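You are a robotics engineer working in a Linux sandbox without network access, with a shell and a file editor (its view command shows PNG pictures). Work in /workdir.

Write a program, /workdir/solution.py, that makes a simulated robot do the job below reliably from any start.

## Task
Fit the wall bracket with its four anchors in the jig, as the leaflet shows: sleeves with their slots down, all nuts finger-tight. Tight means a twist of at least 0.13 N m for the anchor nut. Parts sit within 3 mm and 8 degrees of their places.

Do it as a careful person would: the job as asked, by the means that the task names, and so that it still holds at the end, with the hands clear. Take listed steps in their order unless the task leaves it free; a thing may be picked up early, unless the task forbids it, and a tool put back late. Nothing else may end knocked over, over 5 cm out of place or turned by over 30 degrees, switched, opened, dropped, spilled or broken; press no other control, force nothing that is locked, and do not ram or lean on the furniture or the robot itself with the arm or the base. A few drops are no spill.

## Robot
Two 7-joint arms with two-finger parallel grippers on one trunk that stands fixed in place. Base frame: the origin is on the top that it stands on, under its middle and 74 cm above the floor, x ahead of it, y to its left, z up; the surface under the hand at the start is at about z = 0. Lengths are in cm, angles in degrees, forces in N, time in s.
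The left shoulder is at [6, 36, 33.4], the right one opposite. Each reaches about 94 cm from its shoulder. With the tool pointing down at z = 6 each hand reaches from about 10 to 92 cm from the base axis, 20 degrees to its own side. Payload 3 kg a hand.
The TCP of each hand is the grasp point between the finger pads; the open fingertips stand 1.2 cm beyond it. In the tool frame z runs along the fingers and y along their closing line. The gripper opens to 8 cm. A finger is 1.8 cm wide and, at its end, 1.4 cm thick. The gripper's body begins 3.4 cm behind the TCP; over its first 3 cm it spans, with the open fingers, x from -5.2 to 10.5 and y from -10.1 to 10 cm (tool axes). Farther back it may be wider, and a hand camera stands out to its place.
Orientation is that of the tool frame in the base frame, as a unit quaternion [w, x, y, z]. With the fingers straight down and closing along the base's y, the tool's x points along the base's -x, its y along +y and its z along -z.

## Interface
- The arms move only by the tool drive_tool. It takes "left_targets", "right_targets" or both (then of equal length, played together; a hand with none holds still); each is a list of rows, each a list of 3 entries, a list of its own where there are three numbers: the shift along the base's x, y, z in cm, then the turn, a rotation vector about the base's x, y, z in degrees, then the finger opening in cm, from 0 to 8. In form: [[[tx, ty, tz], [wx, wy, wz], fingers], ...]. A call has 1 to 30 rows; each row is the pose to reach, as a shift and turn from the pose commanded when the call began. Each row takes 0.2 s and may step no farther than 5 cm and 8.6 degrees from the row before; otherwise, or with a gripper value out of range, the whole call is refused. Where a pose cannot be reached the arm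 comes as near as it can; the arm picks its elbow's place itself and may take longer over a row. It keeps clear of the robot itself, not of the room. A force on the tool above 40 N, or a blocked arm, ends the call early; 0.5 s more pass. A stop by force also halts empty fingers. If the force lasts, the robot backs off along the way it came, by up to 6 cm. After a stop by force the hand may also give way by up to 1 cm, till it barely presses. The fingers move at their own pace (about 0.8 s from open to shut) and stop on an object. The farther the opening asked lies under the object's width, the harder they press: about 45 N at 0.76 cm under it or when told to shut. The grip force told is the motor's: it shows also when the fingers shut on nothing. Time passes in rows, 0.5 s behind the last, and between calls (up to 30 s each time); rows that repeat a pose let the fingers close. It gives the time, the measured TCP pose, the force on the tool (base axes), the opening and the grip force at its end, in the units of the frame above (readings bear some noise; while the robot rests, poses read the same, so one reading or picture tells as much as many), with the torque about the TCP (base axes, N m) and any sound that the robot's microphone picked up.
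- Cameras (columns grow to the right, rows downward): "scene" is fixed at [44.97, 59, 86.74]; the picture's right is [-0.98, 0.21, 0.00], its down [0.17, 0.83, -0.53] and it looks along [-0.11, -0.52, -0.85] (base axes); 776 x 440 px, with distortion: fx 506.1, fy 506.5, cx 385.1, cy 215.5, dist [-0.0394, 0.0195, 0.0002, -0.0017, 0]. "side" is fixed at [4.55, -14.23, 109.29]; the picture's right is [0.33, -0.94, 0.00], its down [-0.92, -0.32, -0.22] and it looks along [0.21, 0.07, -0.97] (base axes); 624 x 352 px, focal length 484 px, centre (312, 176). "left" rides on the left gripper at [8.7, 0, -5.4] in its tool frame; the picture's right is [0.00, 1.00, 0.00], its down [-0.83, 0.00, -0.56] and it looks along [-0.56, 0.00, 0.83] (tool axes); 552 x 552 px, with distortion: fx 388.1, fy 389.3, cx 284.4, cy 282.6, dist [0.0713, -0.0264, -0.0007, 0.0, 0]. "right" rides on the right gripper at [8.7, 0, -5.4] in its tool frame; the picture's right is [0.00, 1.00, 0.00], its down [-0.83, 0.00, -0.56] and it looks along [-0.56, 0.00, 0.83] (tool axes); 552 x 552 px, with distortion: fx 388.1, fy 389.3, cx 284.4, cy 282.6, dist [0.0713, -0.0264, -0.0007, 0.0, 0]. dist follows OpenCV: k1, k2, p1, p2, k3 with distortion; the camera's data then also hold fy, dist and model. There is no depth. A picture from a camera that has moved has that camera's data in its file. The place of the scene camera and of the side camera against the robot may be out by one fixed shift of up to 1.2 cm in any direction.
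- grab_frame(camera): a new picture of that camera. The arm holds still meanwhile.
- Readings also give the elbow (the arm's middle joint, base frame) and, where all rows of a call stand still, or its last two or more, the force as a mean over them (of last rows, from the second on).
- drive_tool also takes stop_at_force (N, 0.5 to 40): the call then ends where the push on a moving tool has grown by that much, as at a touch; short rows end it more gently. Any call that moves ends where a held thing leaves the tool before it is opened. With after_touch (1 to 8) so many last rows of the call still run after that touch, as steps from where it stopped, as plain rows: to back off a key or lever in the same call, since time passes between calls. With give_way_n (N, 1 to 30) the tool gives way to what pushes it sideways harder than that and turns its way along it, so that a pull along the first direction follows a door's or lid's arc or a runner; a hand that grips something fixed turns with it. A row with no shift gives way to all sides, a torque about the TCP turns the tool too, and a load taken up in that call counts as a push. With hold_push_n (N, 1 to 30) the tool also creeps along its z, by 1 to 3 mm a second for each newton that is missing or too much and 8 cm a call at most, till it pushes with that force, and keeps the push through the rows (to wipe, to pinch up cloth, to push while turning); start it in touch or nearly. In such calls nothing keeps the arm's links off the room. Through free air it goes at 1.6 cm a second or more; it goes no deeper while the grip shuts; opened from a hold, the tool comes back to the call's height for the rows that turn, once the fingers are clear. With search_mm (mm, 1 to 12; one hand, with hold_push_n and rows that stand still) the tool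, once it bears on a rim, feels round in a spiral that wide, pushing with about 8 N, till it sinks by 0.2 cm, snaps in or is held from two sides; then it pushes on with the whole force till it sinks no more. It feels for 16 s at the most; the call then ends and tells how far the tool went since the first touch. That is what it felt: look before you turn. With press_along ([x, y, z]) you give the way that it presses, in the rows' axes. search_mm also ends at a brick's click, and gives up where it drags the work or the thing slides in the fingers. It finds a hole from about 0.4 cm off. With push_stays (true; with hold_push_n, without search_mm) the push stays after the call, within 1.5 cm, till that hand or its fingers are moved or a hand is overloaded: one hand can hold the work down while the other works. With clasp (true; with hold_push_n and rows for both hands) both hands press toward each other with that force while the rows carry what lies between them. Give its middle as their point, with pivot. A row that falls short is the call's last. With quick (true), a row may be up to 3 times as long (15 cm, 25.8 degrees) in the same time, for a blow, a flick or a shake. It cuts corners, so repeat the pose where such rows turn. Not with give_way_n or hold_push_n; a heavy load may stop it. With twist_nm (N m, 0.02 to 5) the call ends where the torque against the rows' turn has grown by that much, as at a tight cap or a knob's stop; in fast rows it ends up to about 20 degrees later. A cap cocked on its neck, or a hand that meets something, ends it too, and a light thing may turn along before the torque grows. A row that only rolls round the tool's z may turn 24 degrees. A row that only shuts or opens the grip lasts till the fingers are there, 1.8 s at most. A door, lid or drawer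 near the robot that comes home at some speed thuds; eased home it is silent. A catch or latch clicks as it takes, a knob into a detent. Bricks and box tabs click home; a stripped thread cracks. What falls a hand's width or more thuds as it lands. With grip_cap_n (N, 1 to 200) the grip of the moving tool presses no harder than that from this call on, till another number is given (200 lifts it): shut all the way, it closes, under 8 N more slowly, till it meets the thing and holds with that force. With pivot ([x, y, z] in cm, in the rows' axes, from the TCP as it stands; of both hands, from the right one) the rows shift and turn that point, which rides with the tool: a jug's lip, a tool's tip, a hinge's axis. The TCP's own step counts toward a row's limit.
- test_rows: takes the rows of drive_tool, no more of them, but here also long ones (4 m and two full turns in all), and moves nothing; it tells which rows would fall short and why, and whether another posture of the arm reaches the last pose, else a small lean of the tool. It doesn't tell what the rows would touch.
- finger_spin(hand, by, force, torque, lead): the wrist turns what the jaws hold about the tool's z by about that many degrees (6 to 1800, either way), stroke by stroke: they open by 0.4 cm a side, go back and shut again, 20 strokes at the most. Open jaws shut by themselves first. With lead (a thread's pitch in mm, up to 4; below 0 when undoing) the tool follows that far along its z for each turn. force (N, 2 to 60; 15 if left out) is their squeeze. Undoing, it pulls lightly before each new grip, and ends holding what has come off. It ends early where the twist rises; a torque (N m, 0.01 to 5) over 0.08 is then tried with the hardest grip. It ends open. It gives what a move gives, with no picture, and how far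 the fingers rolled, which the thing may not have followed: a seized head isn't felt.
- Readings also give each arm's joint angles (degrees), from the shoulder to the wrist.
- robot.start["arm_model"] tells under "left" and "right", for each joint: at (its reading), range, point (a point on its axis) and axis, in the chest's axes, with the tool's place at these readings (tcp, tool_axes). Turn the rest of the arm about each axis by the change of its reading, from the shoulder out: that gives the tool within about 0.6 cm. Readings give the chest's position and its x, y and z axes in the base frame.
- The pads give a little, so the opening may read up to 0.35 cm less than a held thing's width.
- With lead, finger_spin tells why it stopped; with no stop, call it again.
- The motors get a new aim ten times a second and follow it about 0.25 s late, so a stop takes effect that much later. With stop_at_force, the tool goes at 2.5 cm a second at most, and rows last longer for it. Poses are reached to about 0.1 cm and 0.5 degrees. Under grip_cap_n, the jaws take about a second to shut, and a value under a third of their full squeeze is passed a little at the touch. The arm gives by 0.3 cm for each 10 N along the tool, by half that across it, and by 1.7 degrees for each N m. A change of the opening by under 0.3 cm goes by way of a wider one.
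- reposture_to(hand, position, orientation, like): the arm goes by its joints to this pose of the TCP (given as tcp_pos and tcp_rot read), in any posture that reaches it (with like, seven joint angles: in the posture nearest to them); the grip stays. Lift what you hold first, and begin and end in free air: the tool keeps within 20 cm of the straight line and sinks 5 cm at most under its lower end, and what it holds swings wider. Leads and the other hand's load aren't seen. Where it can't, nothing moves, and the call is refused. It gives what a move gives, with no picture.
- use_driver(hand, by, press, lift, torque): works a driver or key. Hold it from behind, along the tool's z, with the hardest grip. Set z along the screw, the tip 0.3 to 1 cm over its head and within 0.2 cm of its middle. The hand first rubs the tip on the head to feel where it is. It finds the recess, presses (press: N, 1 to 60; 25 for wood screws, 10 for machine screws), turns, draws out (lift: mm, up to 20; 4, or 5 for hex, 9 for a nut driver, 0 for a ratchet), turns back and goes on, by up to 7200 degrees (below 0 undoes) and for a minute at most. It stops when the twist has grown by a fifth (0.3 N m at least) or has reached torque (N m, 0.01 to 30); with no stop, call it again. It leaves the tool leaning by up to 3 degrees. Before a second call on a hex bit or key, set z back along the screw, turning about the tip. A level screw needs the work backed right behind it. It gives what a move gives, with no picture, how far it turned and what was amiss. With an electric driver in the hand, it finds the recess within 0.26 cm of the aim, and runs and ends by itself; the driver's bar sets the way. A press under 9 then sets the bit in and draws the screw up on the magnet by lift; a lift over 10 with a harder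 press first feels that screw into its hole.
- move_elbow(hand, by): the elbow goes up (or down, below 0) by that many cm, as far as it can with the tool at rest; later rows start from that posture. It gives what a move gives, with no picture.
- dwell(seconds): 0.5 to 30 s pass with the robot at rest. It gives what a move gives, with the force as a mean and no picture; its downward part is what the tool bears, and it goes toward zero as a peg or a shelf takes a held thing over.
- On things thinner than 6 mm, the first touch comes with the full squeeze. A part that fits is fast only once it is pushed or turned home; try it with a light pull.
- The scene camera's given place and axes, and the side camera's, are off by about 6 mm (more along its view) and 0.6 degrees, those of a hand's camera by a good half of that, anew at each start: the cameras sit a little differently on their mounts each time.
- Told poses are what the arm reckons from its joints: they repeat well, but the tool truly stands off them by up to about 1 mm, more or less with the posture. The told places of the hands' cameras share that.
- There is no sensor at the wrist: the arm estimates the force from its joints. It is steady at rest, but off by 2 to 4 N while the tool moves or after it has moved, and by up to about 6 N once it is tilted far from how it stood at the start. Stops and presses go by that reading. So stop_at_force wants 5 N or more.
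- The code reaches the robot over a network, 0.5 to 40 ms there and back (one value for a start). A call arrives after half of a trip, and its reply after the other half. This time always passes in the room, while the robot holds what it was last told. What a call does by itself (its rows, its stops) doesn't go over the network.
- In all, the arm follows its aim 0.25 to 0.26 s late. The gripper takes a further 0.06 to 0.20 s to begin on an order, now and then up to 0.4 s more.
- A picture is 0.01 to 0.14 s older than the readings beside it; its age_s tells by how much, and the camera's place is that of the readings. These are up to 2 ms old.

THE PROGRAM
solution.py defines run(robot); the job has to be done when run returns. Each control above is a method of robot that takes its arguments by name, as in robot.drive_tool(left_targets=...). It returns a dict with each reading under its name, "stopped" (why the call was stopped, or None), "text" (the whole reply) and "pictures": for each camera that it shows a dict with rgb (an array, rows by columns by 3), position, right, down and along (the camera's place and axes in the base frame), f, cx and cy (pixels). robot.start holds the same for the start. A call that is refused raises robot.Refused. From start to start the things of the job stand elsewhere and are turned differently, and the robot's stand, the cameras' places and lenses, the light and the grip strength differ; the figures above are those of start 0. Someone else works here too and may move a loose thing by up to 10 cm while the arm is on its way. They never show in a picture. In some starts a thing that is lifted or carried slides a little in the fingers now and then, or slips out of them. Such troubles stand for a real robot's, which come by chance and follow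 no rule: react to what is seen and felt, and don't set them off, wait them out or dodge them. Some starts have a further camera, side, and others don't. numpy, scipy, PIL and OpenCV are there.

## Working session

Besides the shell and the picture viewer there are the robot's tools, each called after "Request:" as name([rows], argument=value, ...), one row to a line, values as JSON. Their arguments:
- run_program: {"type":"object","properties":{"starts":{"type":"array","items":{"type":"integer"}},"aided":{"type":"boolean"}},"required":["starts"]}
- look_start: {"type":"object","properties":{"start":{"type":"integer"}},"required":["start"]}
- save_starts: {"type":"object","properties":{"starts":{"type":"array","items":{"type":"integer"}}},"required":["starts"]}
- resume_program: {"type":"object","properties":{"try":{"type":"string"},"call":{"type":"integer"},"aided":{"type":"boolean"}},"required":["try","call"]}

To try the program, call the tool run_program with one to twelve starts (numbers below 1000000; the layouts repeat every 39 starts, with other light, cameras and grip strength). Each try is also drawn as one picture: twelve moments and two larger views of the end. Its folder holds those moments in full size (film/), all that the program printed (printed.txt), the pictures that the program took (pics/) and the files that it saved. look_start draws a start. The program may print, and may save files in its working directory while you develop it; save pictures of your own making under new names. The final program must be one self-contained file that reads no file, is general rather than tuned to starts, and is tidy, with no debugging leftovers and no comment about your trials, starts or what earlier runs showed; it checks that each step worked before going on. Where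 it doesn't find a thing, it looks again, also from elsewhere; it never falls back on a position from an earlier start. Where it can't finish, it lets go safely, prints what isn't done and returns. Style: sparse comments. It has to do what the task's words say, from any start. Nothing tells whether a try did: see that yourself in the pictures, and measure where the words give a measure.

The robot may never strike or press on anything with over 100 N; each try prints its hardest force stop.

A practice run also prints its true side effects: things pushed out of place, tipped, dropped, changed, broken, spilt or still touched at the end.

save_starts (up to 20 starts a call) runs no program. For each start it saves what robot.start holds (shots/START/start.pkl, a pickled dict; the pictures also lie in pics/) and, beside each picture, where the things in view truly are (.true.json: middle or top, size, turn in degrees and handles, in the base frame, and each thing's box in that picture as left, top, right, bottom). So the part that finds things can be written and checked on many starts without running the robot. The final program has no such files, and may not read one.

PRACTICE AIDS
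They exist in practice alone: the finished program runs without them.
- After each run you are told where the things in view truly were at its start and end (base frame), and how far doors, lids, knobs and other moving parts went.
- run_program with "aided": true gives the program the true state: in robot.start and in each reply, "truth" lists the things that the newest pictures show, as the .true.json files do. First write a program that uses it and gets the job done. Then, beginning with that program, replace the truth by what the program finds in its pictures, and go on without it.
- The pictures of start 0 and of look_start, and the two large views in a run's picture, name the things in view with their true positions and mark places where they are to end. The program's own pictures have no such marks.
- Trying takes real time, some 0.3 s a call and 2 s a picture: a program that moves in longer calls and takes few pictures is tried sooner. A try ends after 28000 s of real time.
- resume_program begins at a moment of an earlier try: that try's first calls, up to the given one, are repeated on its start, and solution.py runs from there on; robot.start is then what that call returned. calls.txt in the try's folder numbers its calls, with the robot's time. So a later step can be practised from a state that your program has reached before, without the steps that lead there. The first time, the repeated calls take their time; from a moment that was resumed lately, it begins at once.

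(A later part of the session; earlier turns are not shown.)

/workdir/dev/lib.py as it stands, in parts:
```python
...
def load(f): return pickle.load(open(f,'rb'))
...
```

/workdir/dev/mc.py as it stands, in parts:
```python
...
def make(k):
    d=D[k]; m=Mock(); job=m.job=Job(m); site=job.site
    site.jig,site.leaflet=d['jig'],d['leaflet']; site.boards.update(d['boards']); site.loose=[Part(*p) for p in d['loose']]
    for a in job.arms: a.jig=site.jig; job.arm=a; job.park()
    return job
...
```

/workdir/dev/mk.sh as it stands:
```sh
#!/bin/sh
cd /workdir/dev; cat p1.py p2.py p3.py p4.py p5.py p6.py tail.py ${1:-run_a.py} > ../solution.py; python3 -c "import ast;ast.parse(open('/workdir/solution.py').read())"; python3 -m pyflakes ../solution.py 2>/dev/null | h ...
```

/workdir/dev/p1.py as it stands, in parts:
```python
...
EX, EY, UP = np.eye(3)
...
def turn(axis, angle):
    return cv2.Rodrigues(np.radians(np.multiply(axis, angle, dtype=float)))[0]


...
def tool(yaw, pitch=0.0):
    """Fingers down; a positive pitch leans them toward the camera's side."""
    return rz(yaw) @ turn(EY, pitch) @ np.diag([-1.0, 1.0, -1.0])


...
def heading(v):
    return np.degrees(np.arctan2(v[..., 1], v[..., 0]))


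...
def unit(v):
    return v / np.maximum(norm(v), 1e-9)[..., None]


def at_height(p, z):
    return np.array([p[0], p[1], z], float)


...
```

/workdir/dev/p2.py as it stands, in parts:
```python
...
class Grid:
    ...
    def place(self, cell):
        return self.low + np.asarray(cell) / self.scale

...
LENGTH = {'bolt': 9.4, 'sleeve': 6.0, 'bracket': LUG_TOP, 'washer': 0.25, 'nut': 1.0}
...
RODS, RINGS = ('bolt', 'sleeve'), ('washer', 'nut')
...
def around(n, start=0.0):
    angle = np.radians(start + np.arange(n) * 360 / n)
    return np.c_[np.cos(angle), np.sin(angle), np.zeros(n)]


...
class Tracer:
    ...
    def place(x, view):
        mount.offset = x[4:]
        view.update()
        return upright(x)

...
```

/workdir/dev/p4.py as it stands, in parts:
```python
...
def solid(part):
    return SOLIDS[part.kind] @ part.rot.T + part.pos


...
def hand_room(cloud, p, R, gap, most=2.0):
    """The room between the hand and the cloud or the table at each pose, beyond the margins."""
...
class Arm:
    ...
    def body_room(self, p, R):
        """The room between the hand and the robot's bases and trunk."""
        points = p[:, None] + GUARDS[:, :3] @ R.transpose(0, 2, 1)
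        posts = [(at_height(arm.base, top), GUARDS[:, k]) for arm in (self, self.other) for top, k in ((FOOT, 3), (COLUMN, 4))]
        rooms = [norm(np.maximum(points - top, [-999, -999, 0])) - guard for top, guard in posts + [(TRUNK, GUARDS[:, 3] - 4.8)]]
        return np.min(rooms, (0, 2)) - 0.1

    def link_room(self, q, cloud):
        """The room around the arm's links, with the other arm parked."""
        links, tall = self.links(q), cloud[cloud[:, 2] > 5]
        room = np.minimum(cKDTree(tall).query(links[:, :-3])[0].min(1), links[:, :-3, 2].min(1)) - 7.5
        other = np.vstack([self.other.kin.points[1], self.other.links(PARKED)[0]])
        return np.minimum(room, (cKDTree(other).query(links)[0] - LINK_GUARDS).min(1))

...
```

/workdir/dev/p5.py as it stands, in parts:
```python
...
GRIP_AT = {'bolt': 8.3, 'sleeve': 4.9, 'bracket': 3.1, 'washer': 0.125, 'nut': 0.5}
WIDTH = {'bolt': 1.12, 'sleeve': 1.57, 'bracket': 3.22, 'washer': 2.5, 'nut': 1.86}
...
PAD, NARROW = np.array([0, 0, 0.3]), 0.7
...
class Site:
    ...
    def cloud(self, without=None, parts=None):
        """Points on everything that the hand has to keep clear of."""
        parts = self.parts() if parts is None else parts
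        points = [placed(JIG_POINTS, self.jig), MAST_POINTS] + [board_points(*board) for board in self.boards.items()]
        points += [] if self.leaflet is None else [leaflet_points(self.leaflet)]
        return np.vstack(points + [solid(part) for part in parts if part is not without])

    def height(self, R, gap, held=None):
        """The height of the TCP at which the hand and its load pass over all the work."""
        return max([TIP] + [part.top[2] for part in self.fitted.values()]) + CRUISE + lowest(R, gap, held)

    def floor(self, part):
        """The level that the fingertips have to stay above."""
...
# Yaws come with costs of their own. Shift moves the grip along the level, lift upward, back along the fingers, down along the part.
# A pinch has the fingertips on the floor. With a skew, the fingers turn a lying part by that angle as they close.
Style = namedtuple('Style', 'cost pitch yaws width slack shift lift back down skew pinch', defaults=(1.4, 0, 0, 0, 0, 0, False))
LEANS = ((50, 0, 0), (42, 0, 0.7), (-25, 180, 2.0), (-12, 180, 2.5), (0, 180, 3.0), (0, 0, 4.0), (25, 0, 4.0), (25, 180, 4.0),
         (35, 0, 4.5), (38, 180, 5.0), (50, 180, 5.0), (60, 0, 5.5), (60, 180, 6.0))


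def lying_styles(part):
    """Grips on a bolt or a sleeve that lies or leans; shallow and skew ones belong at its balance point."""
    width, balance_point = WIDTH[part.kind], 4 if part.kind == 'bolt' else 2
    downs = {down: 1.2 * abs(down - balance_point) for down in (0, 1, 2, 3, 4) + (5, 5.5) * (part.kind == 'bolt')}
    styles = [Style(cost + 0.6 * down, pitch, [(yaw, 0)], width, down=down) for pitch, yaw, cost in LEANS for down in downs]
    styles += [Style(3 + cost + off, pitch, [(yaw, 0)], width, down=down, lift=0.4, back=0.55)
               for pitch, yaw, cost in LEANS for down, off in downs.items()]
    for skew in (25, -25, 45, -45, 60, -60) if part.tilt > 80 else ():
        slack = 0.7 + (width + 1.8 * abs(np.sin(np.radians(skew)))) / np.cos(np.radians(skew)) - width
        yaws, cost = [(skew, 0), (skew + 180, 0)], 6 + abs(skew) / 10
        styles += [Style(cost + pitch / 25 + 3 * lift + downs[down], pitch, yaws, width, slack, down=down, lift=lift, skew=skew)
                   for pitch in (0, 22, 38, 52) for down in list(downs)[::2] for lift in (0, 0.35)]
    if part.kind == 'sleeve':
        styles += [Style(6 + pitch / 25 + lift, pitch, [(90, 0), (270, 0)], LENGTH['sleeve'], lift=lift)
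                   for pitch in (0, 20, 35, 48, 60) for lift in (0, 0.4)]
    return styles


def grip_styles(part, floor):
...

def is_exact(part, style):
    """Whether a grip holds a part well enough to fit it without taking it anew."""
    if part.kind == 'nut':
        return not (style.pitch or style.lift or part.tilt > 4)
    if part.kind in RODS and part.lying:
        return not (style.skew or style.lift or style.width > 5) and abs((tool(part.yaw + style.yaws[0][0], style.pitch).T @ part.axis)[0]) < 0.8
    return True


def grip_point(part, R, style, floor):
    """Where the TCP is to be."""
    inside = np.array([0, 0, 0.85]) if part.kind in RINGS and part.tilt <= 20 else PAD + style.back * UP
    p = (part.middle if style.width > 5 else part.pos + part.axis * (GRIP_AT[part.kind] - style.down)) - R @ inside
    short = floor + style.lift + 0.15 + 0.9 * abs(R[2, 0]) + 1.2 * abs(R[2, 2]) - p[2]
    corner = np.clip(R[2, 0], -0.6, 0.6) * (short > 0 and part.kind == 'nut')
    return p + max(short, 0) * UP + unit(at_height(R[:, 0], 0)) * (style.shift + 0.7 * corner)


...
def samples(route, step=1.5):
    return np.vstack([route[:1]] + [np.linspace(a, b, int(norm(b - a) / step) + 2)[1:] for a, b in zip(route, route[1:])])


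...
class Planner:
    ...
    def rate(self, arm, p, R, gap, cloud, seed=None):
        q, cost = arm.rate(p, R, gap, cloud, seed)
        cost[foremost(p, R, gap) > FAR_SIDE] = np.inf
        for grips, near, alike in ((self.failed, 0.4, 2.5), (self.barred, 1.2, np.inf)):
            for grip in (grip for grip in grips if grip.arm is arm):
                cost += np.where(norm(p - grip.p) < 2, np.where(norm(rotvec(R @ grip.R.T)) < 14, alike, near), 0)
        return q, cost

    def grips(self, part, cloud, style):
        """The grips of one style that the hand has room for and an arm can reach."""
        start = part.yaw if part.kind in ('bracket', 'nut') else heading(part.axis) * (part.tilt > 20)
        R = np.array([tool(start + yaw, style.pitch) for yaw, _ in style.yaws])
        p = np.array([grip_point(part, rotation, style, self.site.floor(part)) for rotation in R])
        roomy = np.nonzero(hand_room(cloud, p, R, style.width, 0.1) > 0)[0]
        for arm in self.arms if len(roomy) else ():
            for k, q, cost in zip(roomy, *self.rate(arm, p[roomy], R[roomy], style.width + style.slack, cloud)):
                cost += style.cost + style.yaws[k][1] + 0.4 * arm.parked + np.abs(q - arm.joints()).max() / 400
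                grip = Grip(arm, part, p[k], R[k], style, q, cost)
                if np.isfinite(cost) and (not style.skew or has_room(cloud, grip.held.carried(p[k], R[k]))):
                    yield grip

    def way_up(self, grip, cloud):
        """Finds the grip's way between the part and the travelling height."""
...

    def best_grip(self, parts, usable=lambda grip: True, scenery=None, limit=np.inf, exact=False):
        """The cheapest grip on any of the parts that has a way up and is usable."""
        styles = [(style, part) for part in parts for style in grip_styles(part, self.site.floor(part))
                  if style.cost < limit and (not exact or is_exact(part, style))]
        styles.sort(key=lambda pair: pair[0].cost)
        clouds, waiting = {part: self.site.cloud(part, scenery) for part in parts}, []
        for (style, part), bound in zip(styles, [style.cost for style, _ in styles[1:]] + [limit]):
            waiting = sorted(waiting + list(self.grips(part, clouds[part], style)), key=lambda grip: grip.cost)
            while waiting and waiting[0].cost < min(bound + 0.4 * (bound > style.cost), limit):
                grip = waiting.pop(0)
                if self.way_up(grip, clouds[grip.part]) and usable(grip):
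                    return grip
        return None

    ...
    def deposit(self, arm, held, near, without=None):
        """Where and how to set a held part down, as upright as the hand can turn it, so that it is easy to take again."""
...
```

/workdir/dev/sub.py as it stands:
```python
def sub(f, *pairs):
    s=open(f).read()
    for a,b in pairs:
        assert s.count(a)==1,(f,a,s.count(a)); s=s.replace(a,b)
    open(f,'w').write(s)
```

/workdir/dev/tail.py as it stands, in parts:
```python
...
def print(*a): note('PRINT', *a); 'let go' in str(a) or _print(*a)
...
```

View /workdir/dev/v.png

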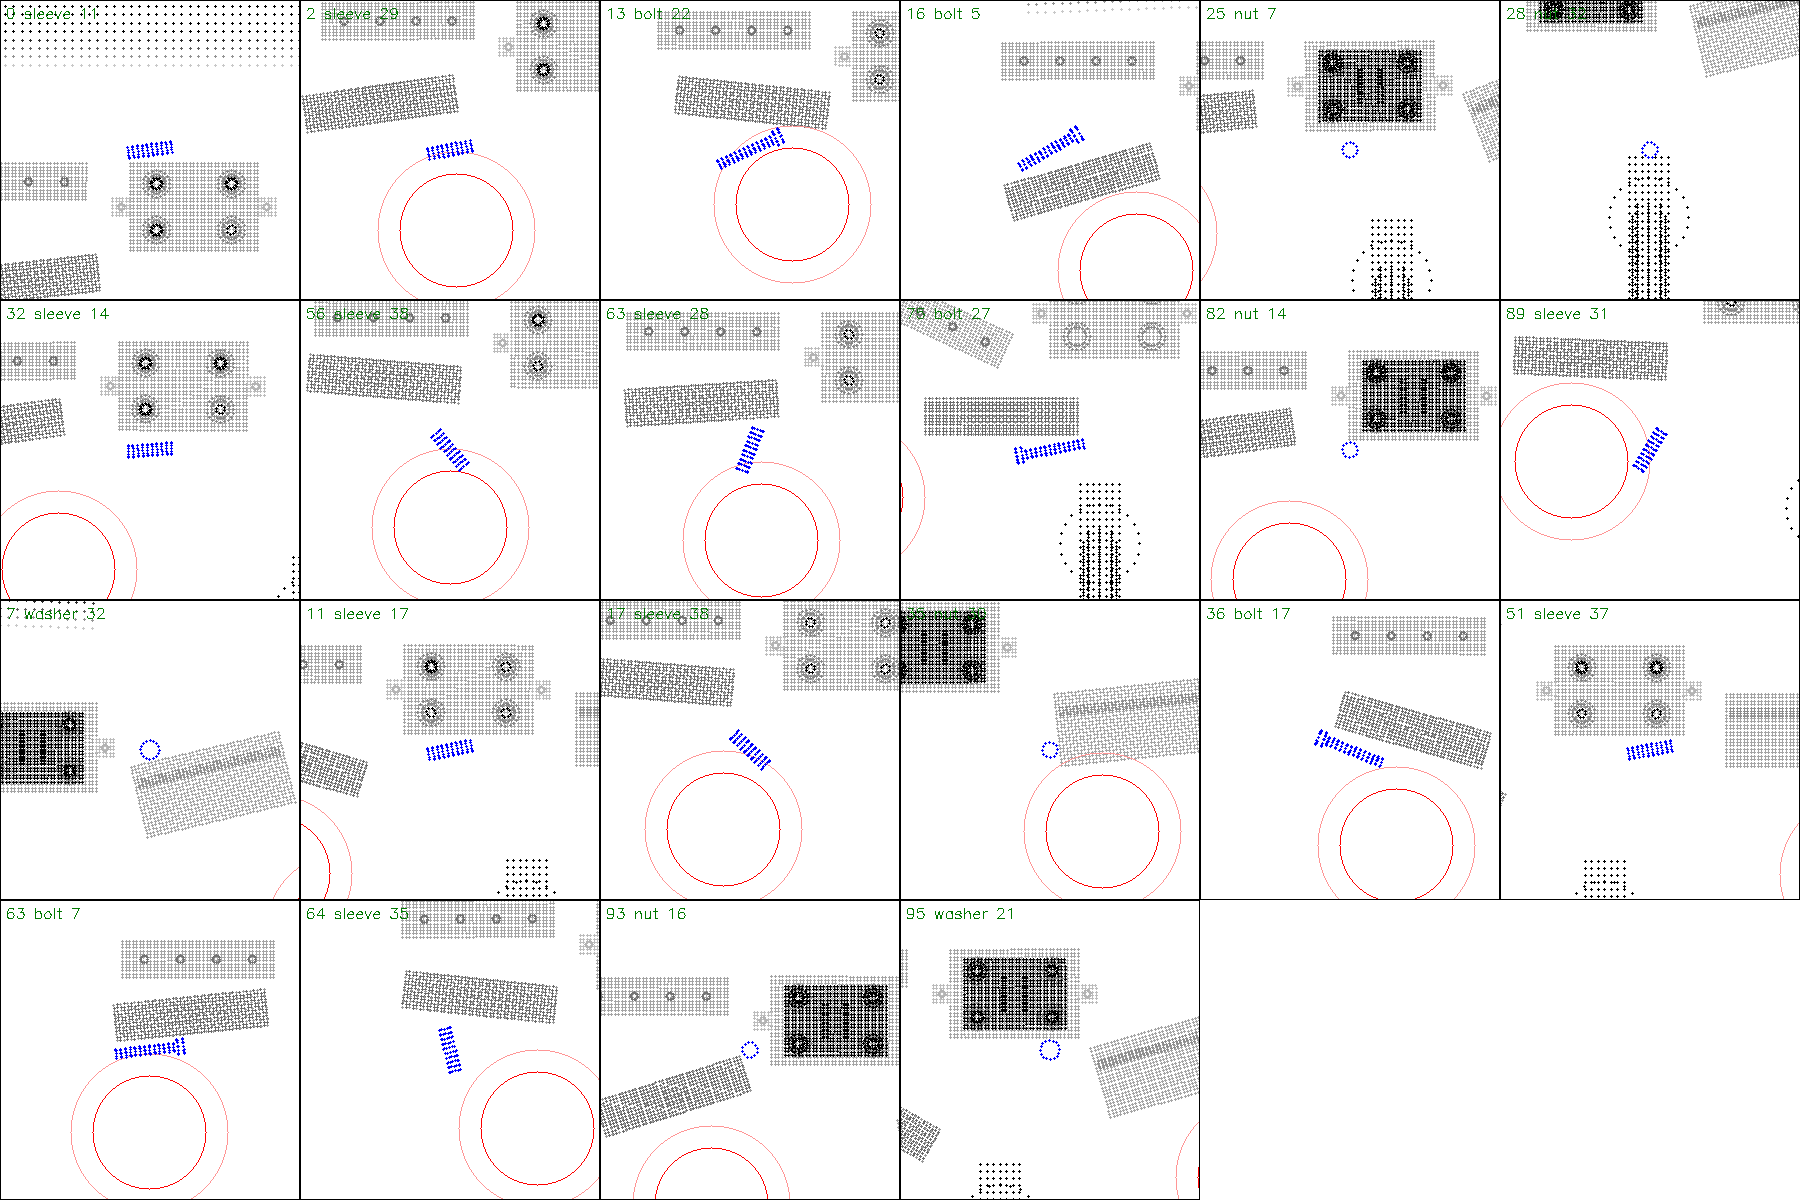

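```bash
cd /workdir/dev; cat p1.py; sed -n 1,30p mock.py; cat > bf.py <<'E'
from mc import *
F=[]
for s in (1,2): F+=pickle.load(open(f'mcf{s}.pkl','rb'))[0]
rng=np.random.default_rng(0)
def poses(part,n,roll):
    yaw=rng.uniform(0,360,n); pitch=rng.uniform(-65,70,n); rl=rng.uniform(-roll,roll,n)
    R=np.array([tool(y,p)@turn(EX,r) for y,p,r in zip(yaw,pitch,rl)]); return yaw,pitch,rl,R
for i in map(int,sys.argv[1:]):
    k,fitted,part=F[i]; job=make(k); site=job.site; site.fitted=fitted; site.loose=[part]; cloud=site.cloud(part); out=[]
    for name,roll in (('grip',0),('roll',20),('touch',50)):
        n=6000; yaw,pitch,rl,R=poses(part,n,roll); w=WIDTH[part.kind]
        c=np.tile(part.middle,(n,1)); gap=w+.7
        if part.kind in RODS:
            t=rng.uniform(.3 if part.kind=='sleeve' else 1.5,LENGTH[part.kind]-.3,n); c=part.pos+np.outer(t,part.axis)
            skew=np.degrees(np.arcsin(np.abs(R[:,:,1]@part.axis))); ok=(skew<60)|(name=='touch')
        else: ok=np.ones(n,bool); skew=yaw*0; t=skew
        if name=='touch':
            gap=0; a=rng.uniform(0,360,n); c=c+(w/2+1.3)*np.c_[np.cos(a),np.sin(a),0*a]
        # lowest corner of the fingers over c
        tips=np.array([[x,y,1.2] for x in (-.9,.9) for y in (-gap/2-1.4,gap/2+1.4)])
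        low=(R[:,2]@tips.T).min(1); p=c-R@np.array([0,0,.9]); p[:,2]=rng.uniform(.1,.5,n)-low
        idx=np.nonzero(ok)[0]; idx=idx[hand_room(cloud,p[idx],R[idx],gap,.1)>0]
        res=[]
        for arm in job.arms:
            b=(arm.body_room(p[idx],R[idx])>0).sum() if len(idx) else 0
            q,cost=job.planner.rate(arm,p[idx],R[idx],gap,cloud) if len(idx) else (0,np.array([]))
            j=idx[np.isfinite(cost)]
            res.append(f'{arm.hand[0]}{len(j)}'+(' (pitch %.0f..%.0f |roll| %.0f.. skew %.0f.. t %.1f..%.1f)'%(pitch[j].min(),pitch[j].max(),np.abs(rl[j]).min(),skew[j].min(),t[j].min(),t[j].max()) if len(j) and name!='touch' else ''))
        out.append(f'   {name}: room {len(idx)} body {b} '+' '.join(res))
    print(i,k,part.kind,'\n'+'\n'.join(out),flush=True)
E
(python3 bf.py 0 1 2 3 4 5 6 7 8 9 10 > a.txt & python3 bf.py 11 12 13 14 15 16 17 18 19 20 21 > b.txt; wait); cat a.txt b.txt
```

```text
"""Fits the wall bracket with its four anchors in the jig. Lengths in cm, angles in degrees."""
import itertools
from collections import namedtuple
from contextlib import suppress

import cv2
import numpy as np
from scipy.ndimage import map_coordinates, maximum_filter
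from scipy.spatial import cKDTree
from scipy.spatial.transform import Rotation

HANDS = ('left', 'right')
EX, EY, UP = np.eye(3)


class Trouble(Exception):
    """A step did not work out."""


class Unreached(Trouble):
    """The arm fell short of a pose."""


def turn(axis, angle):
    return cv2.Rodrigues(np.radians(np.multiply(axis, angle, dtype=float)))[0]


def rz(angle):
    return turn(UP, angle)


def rotvec(R):
    return Rotation.from_matrix(R).as_rotvec(degrees=True)


def tool(yaw, pitch=0.0):
    """Fingers down; a positive pitch leans them toward the camera's side."""
    return rz(yaw) @ turn(EY, pitch) @ np.diag([-1.0, 1.0, -1.0])


def wrap(angle, period=360.0):
    return (angle + period / 2) % period - period / 2


def heading(v):
    return np.degrees(np.arctan2(v[..., 1], v[..., 0]))


def norm(v):
    return np.linalg.norm(v, axis=-1)


def unit(v):
    return v / np.maximum(norm(v), 1e-9)[..., None]


def at_height(p, z):
    return np.array([p[0], p[1], z], float)


class Kinematics:
    """One arm's forward and inverse kinematics, for many postures at once."""

    def __init__(self, model, origin, axes):
        self.at = np.array(model['at'], float)
        self.low, self.high = np.array(model['range'], float).T
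        self.points = np.array(model['point']) @ axes + origin
        self.axes = unit(np.array(model['axis']) @ axes)
        self.tcp = np.array(model['tcp']) @ axes + origin
        self.rot = Rotation.from_matrix((np.array(model['tool_axes']) @ axes).T).as_matrix()
        self.skew = np.array([np.cross(np.eye(3), a) for a in self.axes])
        self.base = self.points[0]

    def forward(self, q):
        """Tool position and rotation, and each joint's point and axis."""
        d = np.radians(np.atleast_2d(q) - self.at)
        R, t = np.tile(np.eye(3), (len(d), 1, 1)), np.zeros((len(d), 3))
        points, axes = [], []
        for j, K in enumerate(self.skew):
            points.append(R @ self.points[j] + t)
            axes.append(R @ self.axes[j])
            R = R @ (np.eye(3) + np.sin(d[:, j, None, None]) * K + (1 - np.cos(d[:, j, None, None])) * (K @ K))
            t = points[-1] - R @ self.points[j]
        return R @ self.tcp + t, R @ self.rot, np.stack(points, 1), np.stack(axes, 1)

    def solve(self, p, R, seed, rounds=14, margin=3.0):
        """Postures near the seeds that reach the poses, and whether they do."""
        q = np.array(np.broadcast_to(seed, (len(p), 7)), float)
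        low, high = self.low + margin, self.high - margin
        free = np.ones(q.shape)
        for k in range(rounds + 1):
            pos, rot, points, axes = self.forward(q)
            miss = np.c_[(p - pos) / 25, np.radians(rotvec(R @ rot.transpose(0, 2, 1)))]
            if k == rounds or norm(miss).max() < 2e-4:
                return q, norm(miss) < 4e-3
            J = np.concatenate([np.cross(axes, pos[:, None] - points) / 25, axes], 2) * free[..., None]
            step = np.degrees(J @ np.linalg.solve(J.transpose(0, 2, 1) @ J + 1e-3 * np.eye(6), miss[..., None]))[..., 0]
            q += step * np.minimum(1, 35 / np.abs(step).max(1, keepdims=True).clip(1e-9))
            free = np.where((q < low) | (q > high), 0.05, 1.0)
            q = q.clip(low, high)
from lib import *
import lib
START=load('/workdir/shots/39/start.pkl')
class Mock:
    class Refused(Exception): pass
    def __init__(s):
        s.start=dict(START); s.r={k:v for k,v in START.items() if k.startswith(HANDS)}; s.t=0; s.job=None; s.n=0
    def arm(s,h): return s.job.arms[HANDS.index(h)]
    def put(s,h,p,R,q):
        s.r[h+'_tcp_pos']=list(p); s.r[h+'_tcp_rot']=list(np.roll(Rotation.from_matrix(R).as_quat(),1)); s.r[h+'_joint angles']=list(q)
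    def reply(s,**k): s.n+=1; return dict(s.r,clock=round(s.t,1),stopped=None,text='',**k)
    def drive_tool(s,**kw):
        h='left' if 'left_targets' in kw else 'right'; rows=kw[h+'_targets']; a=s.arm(h); p0,R0=a.pose(); q=a.joints(); assert 1<=len(rows)<=30,len(rows)
        pp,pR=p0,R0
        for sh,w,g in rows:
            p,R=p0+sh,turn(w,1)@R0
            if kw.get('stop_at_force')==6: p[2]=max(p[2],lowest(R,2))
            assert norm(p-pp)<=5 and (norm(rotvec(R@pR.T))<=8.6 or norm(R[:,2]-pR[:,2])<.01),(norm(p-pp),norm(rotvec(R@pR.T))); pp,pR=p,R
            qq,ok=a.kin.solve(p[None],R[None],q,14,0); q=qq[0]
            if not ok[0]: print('   MOCK unreachable',p,q)
        s.t+=.2*len(rows)+.5; s.put(h,p,R,q)
        s.r[h+'_finger_gap']=g if g>0 else (s.width if a.held is None else a.width)
        if g==0 and a.cap<200: s.r[h+'_finger_gap']=2.1 if len(rows)>1 and p[2]<10.95 else 1.88
        return dict(s.reply(),stopped='touch' if kw.get('stop_at_force') in (6,7) else None)
    def reposture_to(s,hand,position,orientation,like):
        s.t+=1+np.abs(s.arm(hand).joints()-like).max()/50
        s.R=getattr(s,'R',0)+1; s.put(hand,position,Rotation.from_quat(np.roll(orientation,-1)).as_matrix(),like); return s.reply()
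    def move_elbow(s,**k): return s.reply()
    def test_rows(s,**k): return dict(text='every row is in reach')
def simulate(d,verbose=False,setup=None):
0 11 sleeve 
   grip: room 3 body 3 l1 (pitch -19..-19 |roll| 0.. skew 59.. t 2.4..2.4) r1 (pitch -19..-19 |roll| 0.. skew 59.. t 2.4..2.4)
   roll: room 108 body 108 l95 (pitch -28..48 |roll| 1.. skew 4.. t 0.3..5.6) r85 (pitch -28..40 |roll| 1.. skew 19.. t 0.3..5.6)
   touch: room 193 body 193 l159 r153
1 29 sleeve 
   grip: room 1640 body 0 l0 r0
   roll: room 1343 body 0 l0 r0
   touch: room 906 body 1 l0 r1
2 22 bolt 
   grip: room 1241 body 0 l0 r0
   roll: room 1111 body 0 l0 r0
   touch: room 701 body 0 l0 r0
3 5 bolt 
   grip: room 520 body 519 l212 (pitch -25..53 |roll| 0.. skew 0.. t 1.5..9.0) r7 (pitch -23..17 |roll| 0.. skew 1.. t 1.9..3.6)
   roll: room 495 body 495 l170 (pitch -26..53 |roll| 0.. skew 0.. t 1.5..9.1) r9 (pitch 10..26 |roll| 5.. skew 36.. t 2.1..4.4)
   touch: room 440 body 433 l198 r10
4 7 nut 
   grip: room 24 body 21 l0 r3 (pitch 49..51 |roll| 0.. skew 0.. t 0.0..0.0)
   roll: room 41 body 39 l0 r13 (pitch -19..50 |roll| 3.. skew 0.. t 0.0..0.0)
   touch: room 18 body 17 l4 r11
5 32 nut 
   grip: room 0 body 0 l0 r0
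   roll: room 0 body 0 l0 r0
   touch: room 3 body 3 l3 r2
6 14 sleeve 
   grip: room 314 body 66 l0 r55 (pitch -23..35 |roll| 0.. skew 15.. t 0.5..5.7)
   roll: room 317 body 94 l5 (pitch -2..42 |roll| 10.. skew 8.. t 1.5..4.9) r76 (pitch -25..48 |roll| 1.. skew 5.. t 0.3..5.6)
   touch: room 244 body 100 l11 r86
7 38 sleeve 
   grip: room 1728 body 0 l0 r0
   roll: room 1687 body 0 l0 r0
   touch: room 1032 body 2 l0 r2
8 28 sleeve 
   grip: room 1374 body 13 l0 r13 (pitch -25..-1 |roll| 0.. skew 2.. t 4.2..5.6)
   roll: room 1285 body 9 l0 r9 (pitch -12..-4 |roll| 0.. skew 5.. t 3.8..5.3)
   touch: room 790 body 2 l0 r2
9 27 bolt 
   grip: room 2 body 2 l0 r1 (pitch 4..4 |roll| 0.. skew 60.. t 1.6..1.6)
   roll: room 14 body 14 l4 (pitch 3..17 |roll| 14.. skew 41.. t 1.8..2.9) r14 (pitch -20..22 |roll| 4.. skew 2.. t 1.6..3.5)
   touch: room 36 body 35 l13 r32
10 14 nut 
   grip: room 137 body 6 l0 r6 (pitch 9..15 |roll| 0.. skew 0.. t 0.0..0.0)
   roll: room 194 body 1 l0 r1 (pitch 7..7 |roll| 7.. skew 0.. t 0.0..0.0)
   touch: room 115 body 9 l0 r4
11 31 sleeve 
   grip: room 1934 body 6 l0 r4 (pitch -27..-22 |roll| 0.. skew 28.. t 5.3..5.6)
   roll: room 1885 body 13 l4 (pitch 39..48 |roll| 4.. skew 0.. t 5.0..5.7) r4 (pitch -26..39 |roll| 8.. skew 0.. t 4.9..5.3)
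   touch: room 1209 body 22 l5 r8
12 32 washer 
   grip: room 2 body 2 l2 (pitch 50..52 |roll| 0.. skew 0.. t 0.0..0.0) r2 (pitch 50..52 |roll| 0.. skew 0.. t 0.0..0.0)
   roll: room 265 body 265 l180 (pitch -27..50 |roll| 2.. skew 0.. t 0.0..0.0) r176 (pitch -28..50 |roll| 2.. skew 0.. t 0.0..0.0)
   touch: room 251 body 251 l184 r197
13 17 sleeve 
   grip: room 157 body 138 l26 (pitch -14..37 |roll| 0.. skew 43.. t 2.0..5.6) r88 (pitch -20..51 |roll| 0.. skew 13.. t 0.6..5.7)
   roll: room 199 body 177 l36 (pitch -25..40 |roll| 1.. skew 4.. t 0.6..5.6) r132 (pitch -25..52 |roll| 0.. skew 1.. t 0.4..5.7)
   touch: room 167 body 165 l49 r136
14 38 sleeve 
   grip: room 1770 body 1 l0 r1 (pitch -24..-24 |roll| 0.. skew 59.. t 1.3..1.3)
   roll: room 1688 body 4 l0 r4 (pitch -25..-21 |roll| 2.. skew 50.. t 0.8..1.4)
   touch: room 957 body 8 l1 r7
15 30 nut 
   grip: room 251 body 0 l0 r0
   roll: room 664 body 17 l17 (pitch -28..-6 |roll| 10.. skew 0.. t 0.0..0.0) r0
   touch: room 573 body 54 l45 r0
16 17 bolt 
   grip: room 408 body 8 l3 (pitch 48..50 |roll| 0.. skew 28.. t 1.6..2.7) r0
   roll: room 639 body 23 l3 (pitch 38..46 |roll| 6.. skew 20.. t 1.8..2.9) r0
   touch: room 531 body 54 l7 r0
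17 37 sleeve 
   grip: room 14 body 14 l13 (pitch 11..54 |roll| 0.. skew 39.. t 1.1..5.6) r2 (pitch 11..36 |roll| 0.. skew 55.. t 1.1..1.4)
   roll: room 110 body 110 l91 (pitch -20..52 |roll| 2.. skew 0.. t 0.3..5.6) r37 (pitch -20..36 |roll| 8.. skew 0.. t 0.6..5.7)
   touch: room 150 body 150 l113 r67
18 7 bolt 
   grip: room 31 body 0 l0 r0
   roll: room 89 body 0 l0 r0
   touch: room 414 body 0 l0 r0
19 35 sleeve 
   grip: room 1480 body 185 l0 r0
   roll: room 1374 body 185 l4 (pitch 33..41 |roll| 17.. skew 42.. t 1.6..3.6) r0
   touch: room 796 body 154 l11 r0
20 16 nut 
   grip: room 9 body 9 l0 r0
   roll: room 17 body 17 l3 (pitch -7..-6 |roll| 7.. skew 0.. t 0.0..0.0) r5 (pitch 19..24 |roll| 11.. skew 0.. t 0.0..0.0)
   touch: room 4 body 4 l2 r0
21 21 washer 
   grip: room 13 body 13 l2 (pitch 44..45 |roll| 0.. skew 0.. t 0.0..0.0) r2 (pitch 44..45 |roll| 0.. skew 0.. t 0.0..0.0)
   roll: room 29 body 29 l12 (pitch 36..44 |roll| 7.. skew 0.. t 0.0..0.0) r1 (pitch 43..43 |roll| 9.. skew 0.. t 0.0..0.0)
   touch: room 43 body 43 l22 r9
```

```bash
cd /workdir/dev; cat > bf2.py <<'E'
from mc import *
F=[]
for s in (1,2): F+=pickle.load(open(f'mcf{s}.pkl','rb'))[0]
for i in map(int,sys.argv[1:]):
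    k,fitted,part=F[i]; job=make(k); site=job.site; site.fitted=fitted; site.loose=[part]; cloud=site.cloud(part); P=job.planner
    S=grip_styles(part,site.floor(part)); G=[g for s in S for g in P.grips(part,cloud,s)]
    print(i,part,part.lying,len(S),'grips',len(G),'up',sum(P.way_up(g,cloud) for g in G[:40]),P.best_grip([part]),[(g.arm.hand,g.style.pitch,g.style.skew,round(g.cost,1)) for g in G[:6]])
E
python3 bf2.py 3 6 13 17 4 8 10
```

```text
3 <bolt [23.23 47.35  0.8 ] y120 t92 s0.00> True 556 grips 4 up 0 None [('left', 25, 0, np.float64(12.7)), ('left', 22, 60, np.float64(21.0)), ('left', -12, 0, np.float64(12.1)), ('left', 25, 0, np.float64(13.7))]
6 <sleeve [23.16 22.6   0.8 ] y94 t90 s0.00> True 424 grips 0 up 0 None []
13 <sleeve [23.67 10.64  0.8 ] y102 t90 s0.00> True 424 grips 0 up 0 None []
17 <sleeve [23.78 -6.3   0.8 ] y100 t90 s0.00> True 424 grips 0 up 0 None []
4 <nut [18.09  5.8   0.5 ] y29 t0 s0.00> False 80 grips 7 up 0 None [('left', -10, 0, np.float64(6.4)), ('left', -10, 0, np.float64(5.3)), ('right', -10, 0, np.float64(5.4)), ('left', -10, 0, np.float64(7.6)), ('left', -10, 0, np.float64(6.5)), ('right', -10, 0, np.float64(6.6))]
8 <sleeve [19.14 36.98  0.8 ] y-21 t90 s0.00> True 424 grips 0 up 0 None []
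10 <nut [24.5  26.87  0.5 ] y56 t0 s0.00> False 80 grips 0 up 0 None []
```

```bash
cd /workdir/dev; cat > bf3.py <<'E'
from mc import *
F=[]
for s in (1,2): F+=pickle.load(open(f'mcf{s}.pkl','rb'))[0]
for i in map(int,sys.argv[1:]):
    k,fitted,part=F[i]; job=make(k); site=job.site; site.fitted=fitted; site.loose=[part]; cloud=site.cloud(part); P=job.planner
    S=grip_styles(part,site.floor(part)); G=[g for s in S for g in P.grips(part,cloud,s)]
    print(i,part)
    for g in G[:4]:
        arm,p,R=g.arm,g.p,g.R; print('  ',arm.hand,g.style._replace(yaws=0),p,g.q, heading(R[:,1])-90)
        lift=p+.6*UP; top=site.height(R,g.gap,g.held); outward=unit(at_height(p-arm.base,0)); crowd=np.vstack([cloud,solid(part)])
        for way in (UP, -R[:, 2], unit(UP + outward), unit(UP + 2.2 * outward)):
            bend = lift + way * min(12, (top - lift[2]) / way[2]); path=samples(np.array([p, lift, bend, at_height(bend, top)])); T=np.tile(R,(len(path),1,1))
            q,c=P.rate(arm,path,T,g.gap,crowd,g.q); b=arm.body_room(path,T); h=hand_room(crowd,path,T,g.gap); l=arm.link_room(q,crowd)
            print('      ',''.join('.' if np.isfinite(c[j]) else 'B' if b[j]<=0 else 'H' if h[j]<=0 else 'L' if l[j]<=0 else 'K' for j in range(len(c))),q[-1])
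    if part.kind in RODS:
      for s in S[:91]:
        if s.down not in (0,2,4): continue
        R=tool(heading(part.axis)+s.yaws[0][0],s.pitch)[None]; p=grip_point(part,R[0],s,0)[None]
        print(s.pitch,s.yaws[0][0],s.down,'H%.1f'%hand_room(cloud,p,R,s.width+.7)[0],'B%.1f'%job.arms[0].body_room(p,R)[0],[a.rate(p,R,s.width+.7,cloud)[1].round(1)[0] for a in job.arms],end=' | ' if s.down<4 else '\n') if i==3 else 0
E
python3 bf3.py 3 4 | sed 's/np.float64//g' | cut -c1-190
```

```text
3 <bolt [23.23 47.35  0.8 ] y120 t92 s0.00>
   left Style(cost=8.8, pitch=25, yaws=0, width=1.12, slack=1.4, shift=0, lift=0.4, back=0.55, down=5.5, skew=0, pinch=False) [24.35 45.39  2.02] [-37.12  10.36  11.41 171.   -88.78  26.98  
       .KKKKKKKKKKK [ 50.21 -96.   -79.3  171.   -84.92 121.92 -15.23]
       .KKKKKKKKKKKK [ 65.9  -96.   -80.31 171.   -81.66 122.51  -1.91]
       .KKKKKKK..... [-20.61 -19.47   1.68 170.52 -38.57  40.66 -47.03]
       .KK...........K. [-37.56 -16.05  19.01 167.01 -32.96  37.63 -51.67]
   left Style(cost=17.68, pitch=22, yaws=0, width=1.12, slack=(4.937691453623978), shift=0, lift=0, back=0, down=0, skew=60, pinch=False) [21.55 50.47  1.6 ] [-39.73  11.39  -4.36 170.66 -46
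       .HHKKKKKKKKK [ 24.86 -66.8  -74.47 171.   -65.31  90.75  14.39]
       .HKKKKKKKK.. [-42.78 -21.03  14.93 170.41  -7.2   49.4  -24.29]
       .H..K......... [-53.62 -12.7   16.87 162.68 -13.08  47.81 -27.54]
       .HH............. [-53.24  -8.55  15.49 158.34 -15.06  48.38 -26.6 ]
   left Style(cost=7.9, pitch=-12, yaws=0, width=1.12, slack=0.7, shift=0, lift=0.4, back=0.55, down=5, skew=0, pinch=False) [23.83 46.29  1.91] [ -13.57   12.06   -4.83  169.51  107.     13
       ..KKKKKKKKKK [ -89.43  -96.     79.89  171.     84.73  108.08 -147.93]
       ..KKKKKKKKKK [ -97.7   -96.     80.03  171.     83.64  108.71 -155.48]
       ..KKKKKKKKKKK [ -73.63  -29.61   47.86  171.     53.03   43.68 -133.84]
       ............KK.. [ -41.71  -17.74   10.03  169.37   29.27   32.03 -117.86]
   left Style(cost=10.0, pitch=25, yaws=0, width=1.12, slack=0.7, shift=0, lift=0.4, back=0.55, down=5.5, skew=0, pinch=False) [24.35 45.39  2.02] [-37.12  10.36  11.41 171.   -88.78  26.98 
       .KKKKKKKKKKK [ 50.21 -96.   -79.3  171.   -84.92 121.92 -15.23]
       .KKKKKKKKKKKK [ 65.9  -96.   -80.31 171.   -81.66 122.51  -1.91]
       .KKKKKKK..... [-20.61 -19.47   1.68 170.52 -38.57  40.66 -47.03]
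       .KK...........K. [-37.56 -16.05  19.01 167.01 -32.96  37.63 -51.67]
50 0 0 H-0.1 B3.7 [(inf), (inf)] | 50 0 2 H-0.2 B2.6 [(inf), (inf)] | 50 0 4 H-0.2 B1.6 [(inf), (inf)]
42 0 0 H-0.1 B3.4 [(inf), (inf)] | 42 0 2 H-0.2 B2.3 [(inf), (inf)] | 42 0 4 H-0.2 B1.4 [(inf), (inf)]
-25 180 0 H-0.1 B2.7 [(inf), (inf)] | -25 180 2 H-0.2 B1.7 [(inf), (inf)] | -25 180 4 H-0.2 B1.0 [(inf), (inf)]
-12 180 0 H-0.1 B2.1 [(inf), (inf)] | -12 180 2 H-0.2 B1.2 [(inf), (inf)] | -12 180 4 H-0.2 B0.7 [(inf), (inf)]
0 180 0 H-0.1 B1.6 [(inf), (inf)] | 0 180 2 H-0.2 B0.9 [(inf), (inf)] | 0 180 4 H-0.1 B0.5 [(inf), (inf)]
0 0 0 H-0.1 B1.6 [(inf), (inf)] | 0 0 2 H-0.2 B0.9 [(inf), (inf)] | 0 0 4 H-0.1 B0.5 [(inf), (inf)]
25 0 0 H-0.1 B2.7 [(inf), (inf)] | 25 0 2 H-0.2 B1.7 [(inf), (inf)] | 25 0 4 H-0.2 B1.0 [(inf), (inf)]
25 180 0 H-0.1 B0.8 [(inf), (inf)] | 25 180 2 H-0.2 B0.4 [(inf), (inf)] | 25 180 4 H-0.2 B0.4 [(inf), (inf)]
35 0 0 H-0.1 B3.1 [(inf), (inf)] | 35 0 2 H-0.2 B2.1 [(inf), (inf)] | 35 0 4 H-0.2 B1.2 [(inf), (inf)]
38 180 0 H-0.1 B0.6 [(inf), (inf)] | 38 180 2 H-0.2 B0.4 [(inf), (inf)] | 38 180 4 H-0.2 B0.4 [(inf), (inf)]
50 180 0 H-0.1 B0.4 [(inf), (inf)] | 50 180 2 H-0.2 B0.4 [(inf), (inf)] | 50 180 4 H-0.2 B0.6 [(inf), (inf)]
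60 0 0 H-1.1 B4.1 [(inf), (inf)] | 60 0 2 H-1.1 B2.9 [(inf), (inf)] | 60 0 4 H-1.1 B1.9 [(inf), (inf)]
60 180 0 H-1.1 B0.4 [(inf), (inf)] | 60 180 2 H-1.1 B0.4 [(inf), (inf)] | 60 180 4 H-1.1 B0.7 [(inf), (inf)]
4 <nut [18.09  5.8   0.5 ] y29 t0 s0.00>
   left Style(cost=2.35, pitch=-10, yaws=0, width=1.86, slack=1.4, shift=0.55, lift=0, back=0, down=0, skew=0, pinch=False) [17.53  5.91  1.49] [102.23  21.94 -25.73 167.67  -0.61 -11.53  67
       .HHKKKKK..KKKK [ 87.87 -24.53 -21.97 171.   -35.09  30.97  86.17]
       .HHKKKKKKKKKK [106.46 -30.54 -40.08 171.   -48.5   38.19  98.55]
       .HHHHHHH....... [101.18  -9.53 -32.89 156.64 -28.92  28.96  82.24]
       .HHHHHHHHHHH..... [108.18  -5.66 -39.22 152.52 -25.54  28.85  79.77]
   left Style(cost=2.35, pitch=-10, yaws=0, width=1.86, slack=1.4, shift=0.55, lift=0, back=0, down=0, skew=0, pinch=False) [17.52  5.81  1.49] [105.18  21.8  -29.1  166.84  -4.57  -8.45  81
       .KHKKKKKK..... [ 84.48 -23.28 -16.72 170.17 -30.77  32.07  93.76]
       .KKKKKKKKKKKK [ 93.11 -25.21 -22.65 170.66 -34.85  34.49 100.14]
       .KHHHHHHH....... [108.45  -9.59 -39.64 155.3  -30.13  31.82  93.43]
       .KHHHHHHHHHHH..... [114.76  -5.43 -45.21 151.26 -25.84  31.41  90.27]
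   right Style(cost=2.35, pitch=-10, yaws=0, width=1.86, slack=1.4, shift=0.55, lift=0, back=0, down=0, skew=0, pinch=False) [17.52  5.71  1.49] [ 86.52  24.99 -14.06 146.92 -35.14   5.54 10
       .HHHHHH....... [ 76.78  -4.05  -1.15 151.91 -19.07  29.56  83.36]
       .HHHHHH...... [ 80.42  -5.15  -2.15 153.07 -19.41  29.98  86.25]
       .HHHH.......... [ 62.75   8.26  13.03 135.82 -20.14  33.81  83.46]
       .HHHHHHHHHH....... [ 59.29  11.93  16.62 130.82 -21.89  35.73  84.38]
   left Style(cost=3.55, pitch=-10, yaws=0, width=1.86, slack=0.7, shift=0.55, lift=0, back=0, down=0, skew=0, pinch=False) [17.53  5.91  1.49] [102.23  21.94 -25.73 167.67  -0.61 -11.53  67
       .HHKKKKK..KKKK [ 87.87 -24.53 -21.97 171.   -35.09  30.97  86.17]
       .HHKKKKKKKKKK [106.46 -30.54 -40.08 171.   -48.5   38.19  98.55]
       .HHHHHHH....... [101.18  -9.53 -32.89 156.64 -28.92  28.96  82.24]
       .HHHHHHHHHHH..... [108.18  -5.66 -39.22 152.52 -25.54  28.85  79.77]
```

```bash
cd /workdir/dev; mkdir -p bak25; cp p?.py bak25/; cat > ed1.py <<'E'
from sub import sub
sub('p5.py',
("""# A pinch has the fingertips on the floor. With a skew, the fingers turn a lying part by that angle as they close.
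Style = namedtuple('Style', 'cost pitch yaws width slack shift lift back down skew pinch', defaults=(1.4, 0, 0, 0, 0, 0, False))
""","""# A pinch has the fingertips on the floor. With a skew, the fingers turn a lying part by that angle as they close.
# With a roll, one finger is lower than the other.
Style = namedtuple('Style', 'cost pitch yaws width slack shift lift back down skew roll pinch', defaults=(1.4, 0, 0, 0, 0, 0, 0, False))
LAST_RESORT = 40
"""),
("""def lying_styles(part):
""","""def skew_slack(width, skew):
    return NARROW + (width + 1.8 * abs(np.sin(np.radians(skew)))) / np.cos(np.radians(skew)) - width


def lying_styles(part):
"""),
("""        slack = 0.7 + (width + 1.8 * abs(np.sin(np.radians(skew)))) / np.cos(np.radians(skew)) - width
        yaws, cost = [(skew, 0), (skew + 180, 0)], 6 + abs(skew) / 10
""","""        yaws, cost, slack = [(skew, 0), (skew + 180, 0)], 6 + abs(skew) / 10, skew_slack(width, skew)
"""),
("""def is_exact(part, style):
""","""def scattered_styles(part, floor):
    \"\"\"A wide scatter of grips that hold just well enough to get a part out of a tight place.\"\"\"
    styles, rod = [], part.kind in RODS and part.lying
    for tilt, a, b, c, d, e in np.random.default_rng(0).uniform(-1, 1, (2000 if rod else 200 * (part.kind in RINGS and part.tilt < 20), 6)):
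        style = Style(LAST_RESORT + 1, 15 + 43 * tilt, [(yaw + 5 * a, 0) for yaw in range(0, 360, 10)], WIDTH[part.kind], NARROW, 0.8 * b)
        if part.kind == 'washer':
            styles.append(style._replace(shift=0.7 * np.sign(style.pitch) * abs(b), lift=part.pos[2] - floor, pinch=True))
            continue
        depth = part.top[2] - floor - 0.5
        if rod and part.kind == 'sleeve' and e > 0.7:
            style = style._replace(yaws=[(90 + 8 * a, 0), (270 + 8 * a, 0)], width=LENGTH['sleeve'], slack=1.1, shift=0.4 * b)
            depth = 0.5
        elif rod:
            skew, low = 60 * a * abs(a) ** 0.5 * (part.tilt > 80), 1.8 if part.kind == 'bolt' else 0.0
            along = low + (LENGTH[part.kind] - low) * (b + 1) / 2
            style = style._replace(cost=style.cost + abs(skew) / 20 + abs(along - LENGTH[part.kind] / 2) / 2, yaws=[(skew, 0), (skew + 180, 0)],
                                   slack=skew_slack(style.width, skew), shift=0, down=GRIP_AT[part.kind] - along, skew=skew)
            depth = min((part.pos + along * part.axis)[2] - floor - 0.25, 0.55)
        lift = max(d, 0) * 0.7 * depth
        roll = np.degrees(c * (depth - lift) / ((style.width + style.slack) / 2 + 1.4))
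        styles.append(style._replace(cost=style.cost + 6 * lift + abs(roll) / 4, lift=lift, roll=roll))
    return styles


def is_exact(part, style):
"""),
("""    short = floor + style.lift + 0.15 + 0.9 * abs(R[2, 0]) + 1.2 * abs(R[2, 2]) - p[2]
""","""    short = floor + style.lift + 0.15 + np.abs(R[2]) @ [0.9, (style.width + style.slack) / 2 + 1.4, 1.2] - p[2]
"""),
("""        R = np.array([tool(start + yaw, style.pitch) for yaw, _ in style.yaws])
""","""        R = np.array([tool(start + yaw, style.pitch) for yaw, _ in style.yaws]) @ turn(EX, style.roll)
"""),
("""        for way in (UP, -R[:, 2], unit(UP + outward), unit(UP + 2.2 * outward)):
            bend = lift + way * min(12, (top - lift[2]) / way[2])
            route = np.array([p, lift, bend, at_height(bend, top)])
            path = samples(route)
            turns = np.tile(R, (len(path), 1, 1))
""","""        ways = [(way, 12) for way in (UP, -R[:, 2], unit(UP + outward), unit(UP + 2.2 * outward))]
        if grip.cost > LAST_RESORT:
            ways += [(unit(UP + slant * aside), length) for slant in (0.4, 1.2, 4) for length in (5, 12) for aside in around(8)]
        for way, length in ways:
            bend = lift + way * min(length, (top - lift[2]) / way[2])
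            route = np.array([p, lift, bend, at_height(bend, top)])
            path = samples(route)
            turns = np.tile(R, (len(path), 1, 1))
            if arm.body_room(path, turns).min() <= 0 or any(hand_room(crowd, point[None], R[None], grip.gap, 0.1)[0] <= 0 for point in path):
                continue
"""),
("""    def best_grip(self, parts, usable=lambda grip: True, scenery=None, limit=np.inf, exact=False):
        \"\"\"The cheapest grip on any of the parts that has a way up and is usable.\"\"\"
        styles = [(style, part) for part in parts for style in grip_styles(part, self.site.floor(part))
""","""    def best_grip(self, parts, usable=lambda grip: True, scenery=None, limit=LAST_RESORT, exact=False):
        \"\"\"The cheapest grip on any of the parts that has a way up and is usable.\"\"\"
        choice = grip_styles if limit <= LAST_RESORT else scattered_styles
        styles = [(style, part) for part in parts for style in choice(part, self.site.floor(part))
"""))
E
python3 ed1.py; cat > bf4.py <<'E'
from mc import *
F=[]
for s in (1,2): F+=pickle.load(open(f'mcf{s}.pkl','rb'))[0]
for i in map(int,sys.argv[1:]):
    k,fitted,part=F[i]; job=make(k); site=job.site; site.fitted=fitted; site.loose=[part]; P=job.planner; t=time.time()
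    g=P.best_grip([part],lambda g:P.deposit(g.arm,g.held,g.p,g.part),limit=np.inf)
    s=g and g.style
    print(i,part.kind,'%.0fs'%(time.time()-t),g and '%s pitch %.0f roll %.0f skew %.0f down %.1f lift %.2f shift %.1f w %.1f cost %.1f way %s room %.2f'%(g.arm.hand,s.pitch,s.roll,s.skew,s.down,s.lift,s.shift,s.width,g.cost,g.route[2]-g.route[1],hand_room(site.cloud(part),g.p[None],g.R[None],g.gap)[0]),flush=True)
E
grep -n "^def around" -A4 p2.py; sed -n 1,12p lib.py; ./mk.sh; (timeout 500 python3 bf4.py 0 1 2 3 4 5 6 7 8 9 10 > a.txt 2>&1 & timeout 500 python3 bf4.py 11 12 13 14 15 16 17 18 19 20 21 > b.txt 2>&1; wait); cat a.txt b.txt
```

```text
127:def around(n, start=0.0):
128-    angle = np.radians(start + np.arange(n) * 360 / n)
129-    return np.c_[np.cos(angle), np.sin(angle), np.zeros(n)]
130-
131-
import pickle,glob,sys,time,json
sys.path.insert(0,'/workdir/dev')
from sheet import sheet
import os
for _f in ('p1','p2','p3','p4','p5','p6'):
    if os.path.exists(f'/workdir/dev/{_f}.py'): exec(compile(open(f'/workdir/dev/{_f}.py').read(),_f+'.py','exec'))
np.set_printoptions(precision=2,suppress=True,linewidth=200)
def load(f): return pickle.load(open(f,'rb'))
def mkview(f,M):
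    p=load(f); h='left' if '_left' in f else 'right'
    v=View(p,p['tcp'][0],p['gap'],M[h]); v.truth=p.get('truth'); v.hand=h; v.file=f; return v
def survey_views(run,pat='*survey.pkl'):
0 sleeve 1s right pitch -20 roll 3 skew 0 down 0.0 lift 0.00 shift 0.3 w 6.0 cost 43.2 way [ 0.  0. 12.] room 0.56
1 sleeve 3s None
2 bolt 2s None
3 bolt 16s left pitch 31 roll 9 skew -1 down 4.4 lift 0.00 shift 0.0 w 1.1 cost 46.5 way [9.15 5.97 4.97] room 0.21
4 nut 6s right pitch -12 roll -10 skew 0 down 0.0 lift 0.00 shift 0.8 w 1.9 cost 45.6 way [2.16 8.21 8.49] room 0.45
5 nut 3s None
6 sleeve 1s right pitch -15 roll 1 skew 0 down 0.0 lift 0.00 shift 0.2 w 6.0 cost 42.0 way [ 0.  0. 12.] room 0.93
7 sleeve 4s None
8 sleeve 3s right pitch -6 roll -0 skew 19 down -0.5 lift 0.00 shift 0.0 w 1.6 cost 45.6 way [ 3.15 -3.15 11.14] room 0.36
9 bolt 2s None
10 nut 3s None
11 sleeve 4s right pitch -25 roll 4 skew -19 down -0.3 lift 0.00 shift 0.0 w 1.6 cost 47.9 way [ 0.  0. 12.] room 0.10
12 washer 3s left pitch 34 roll 0 skew 0 down 0.0 lift 0.00 shift 0.7 w 2.5 cost 43.1 way [-5.77 -3.31  9.99] room 0.17
13 sleeve 1s right pitch -15 roll 1 skew 0 down 0.0 lift 0.00 shift 0.2 w 6.0 cost 42.4 way [ 0.  0. 12.] room 0.61
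14 sleeve 4s None
15 nut 3s None
16 bolt 3s None
17 sleeve 2s left pitch -3 roll -4 skew 0 down 0.0 lift 0.00 shift -0.4 w 6.0 cost 43.9 way [ 0.  0. 12.] room 0.29
18 bolt 2s None
19 sleeve 8s left pitch 43 roll 4 skew 0 down 0.0 lift 0.00 shift -0.4 w 6.0 cost 45.6 way [0.   9.22 7.68] room 0.16
20 nut 5s None
21 washer 4s left pitch 46 roll 0 skew 0 down 0.0 lift 0.00 shift 0.3 w 2.5 cost 43.6 way [ 0.  0. 12.] room 0.01
```

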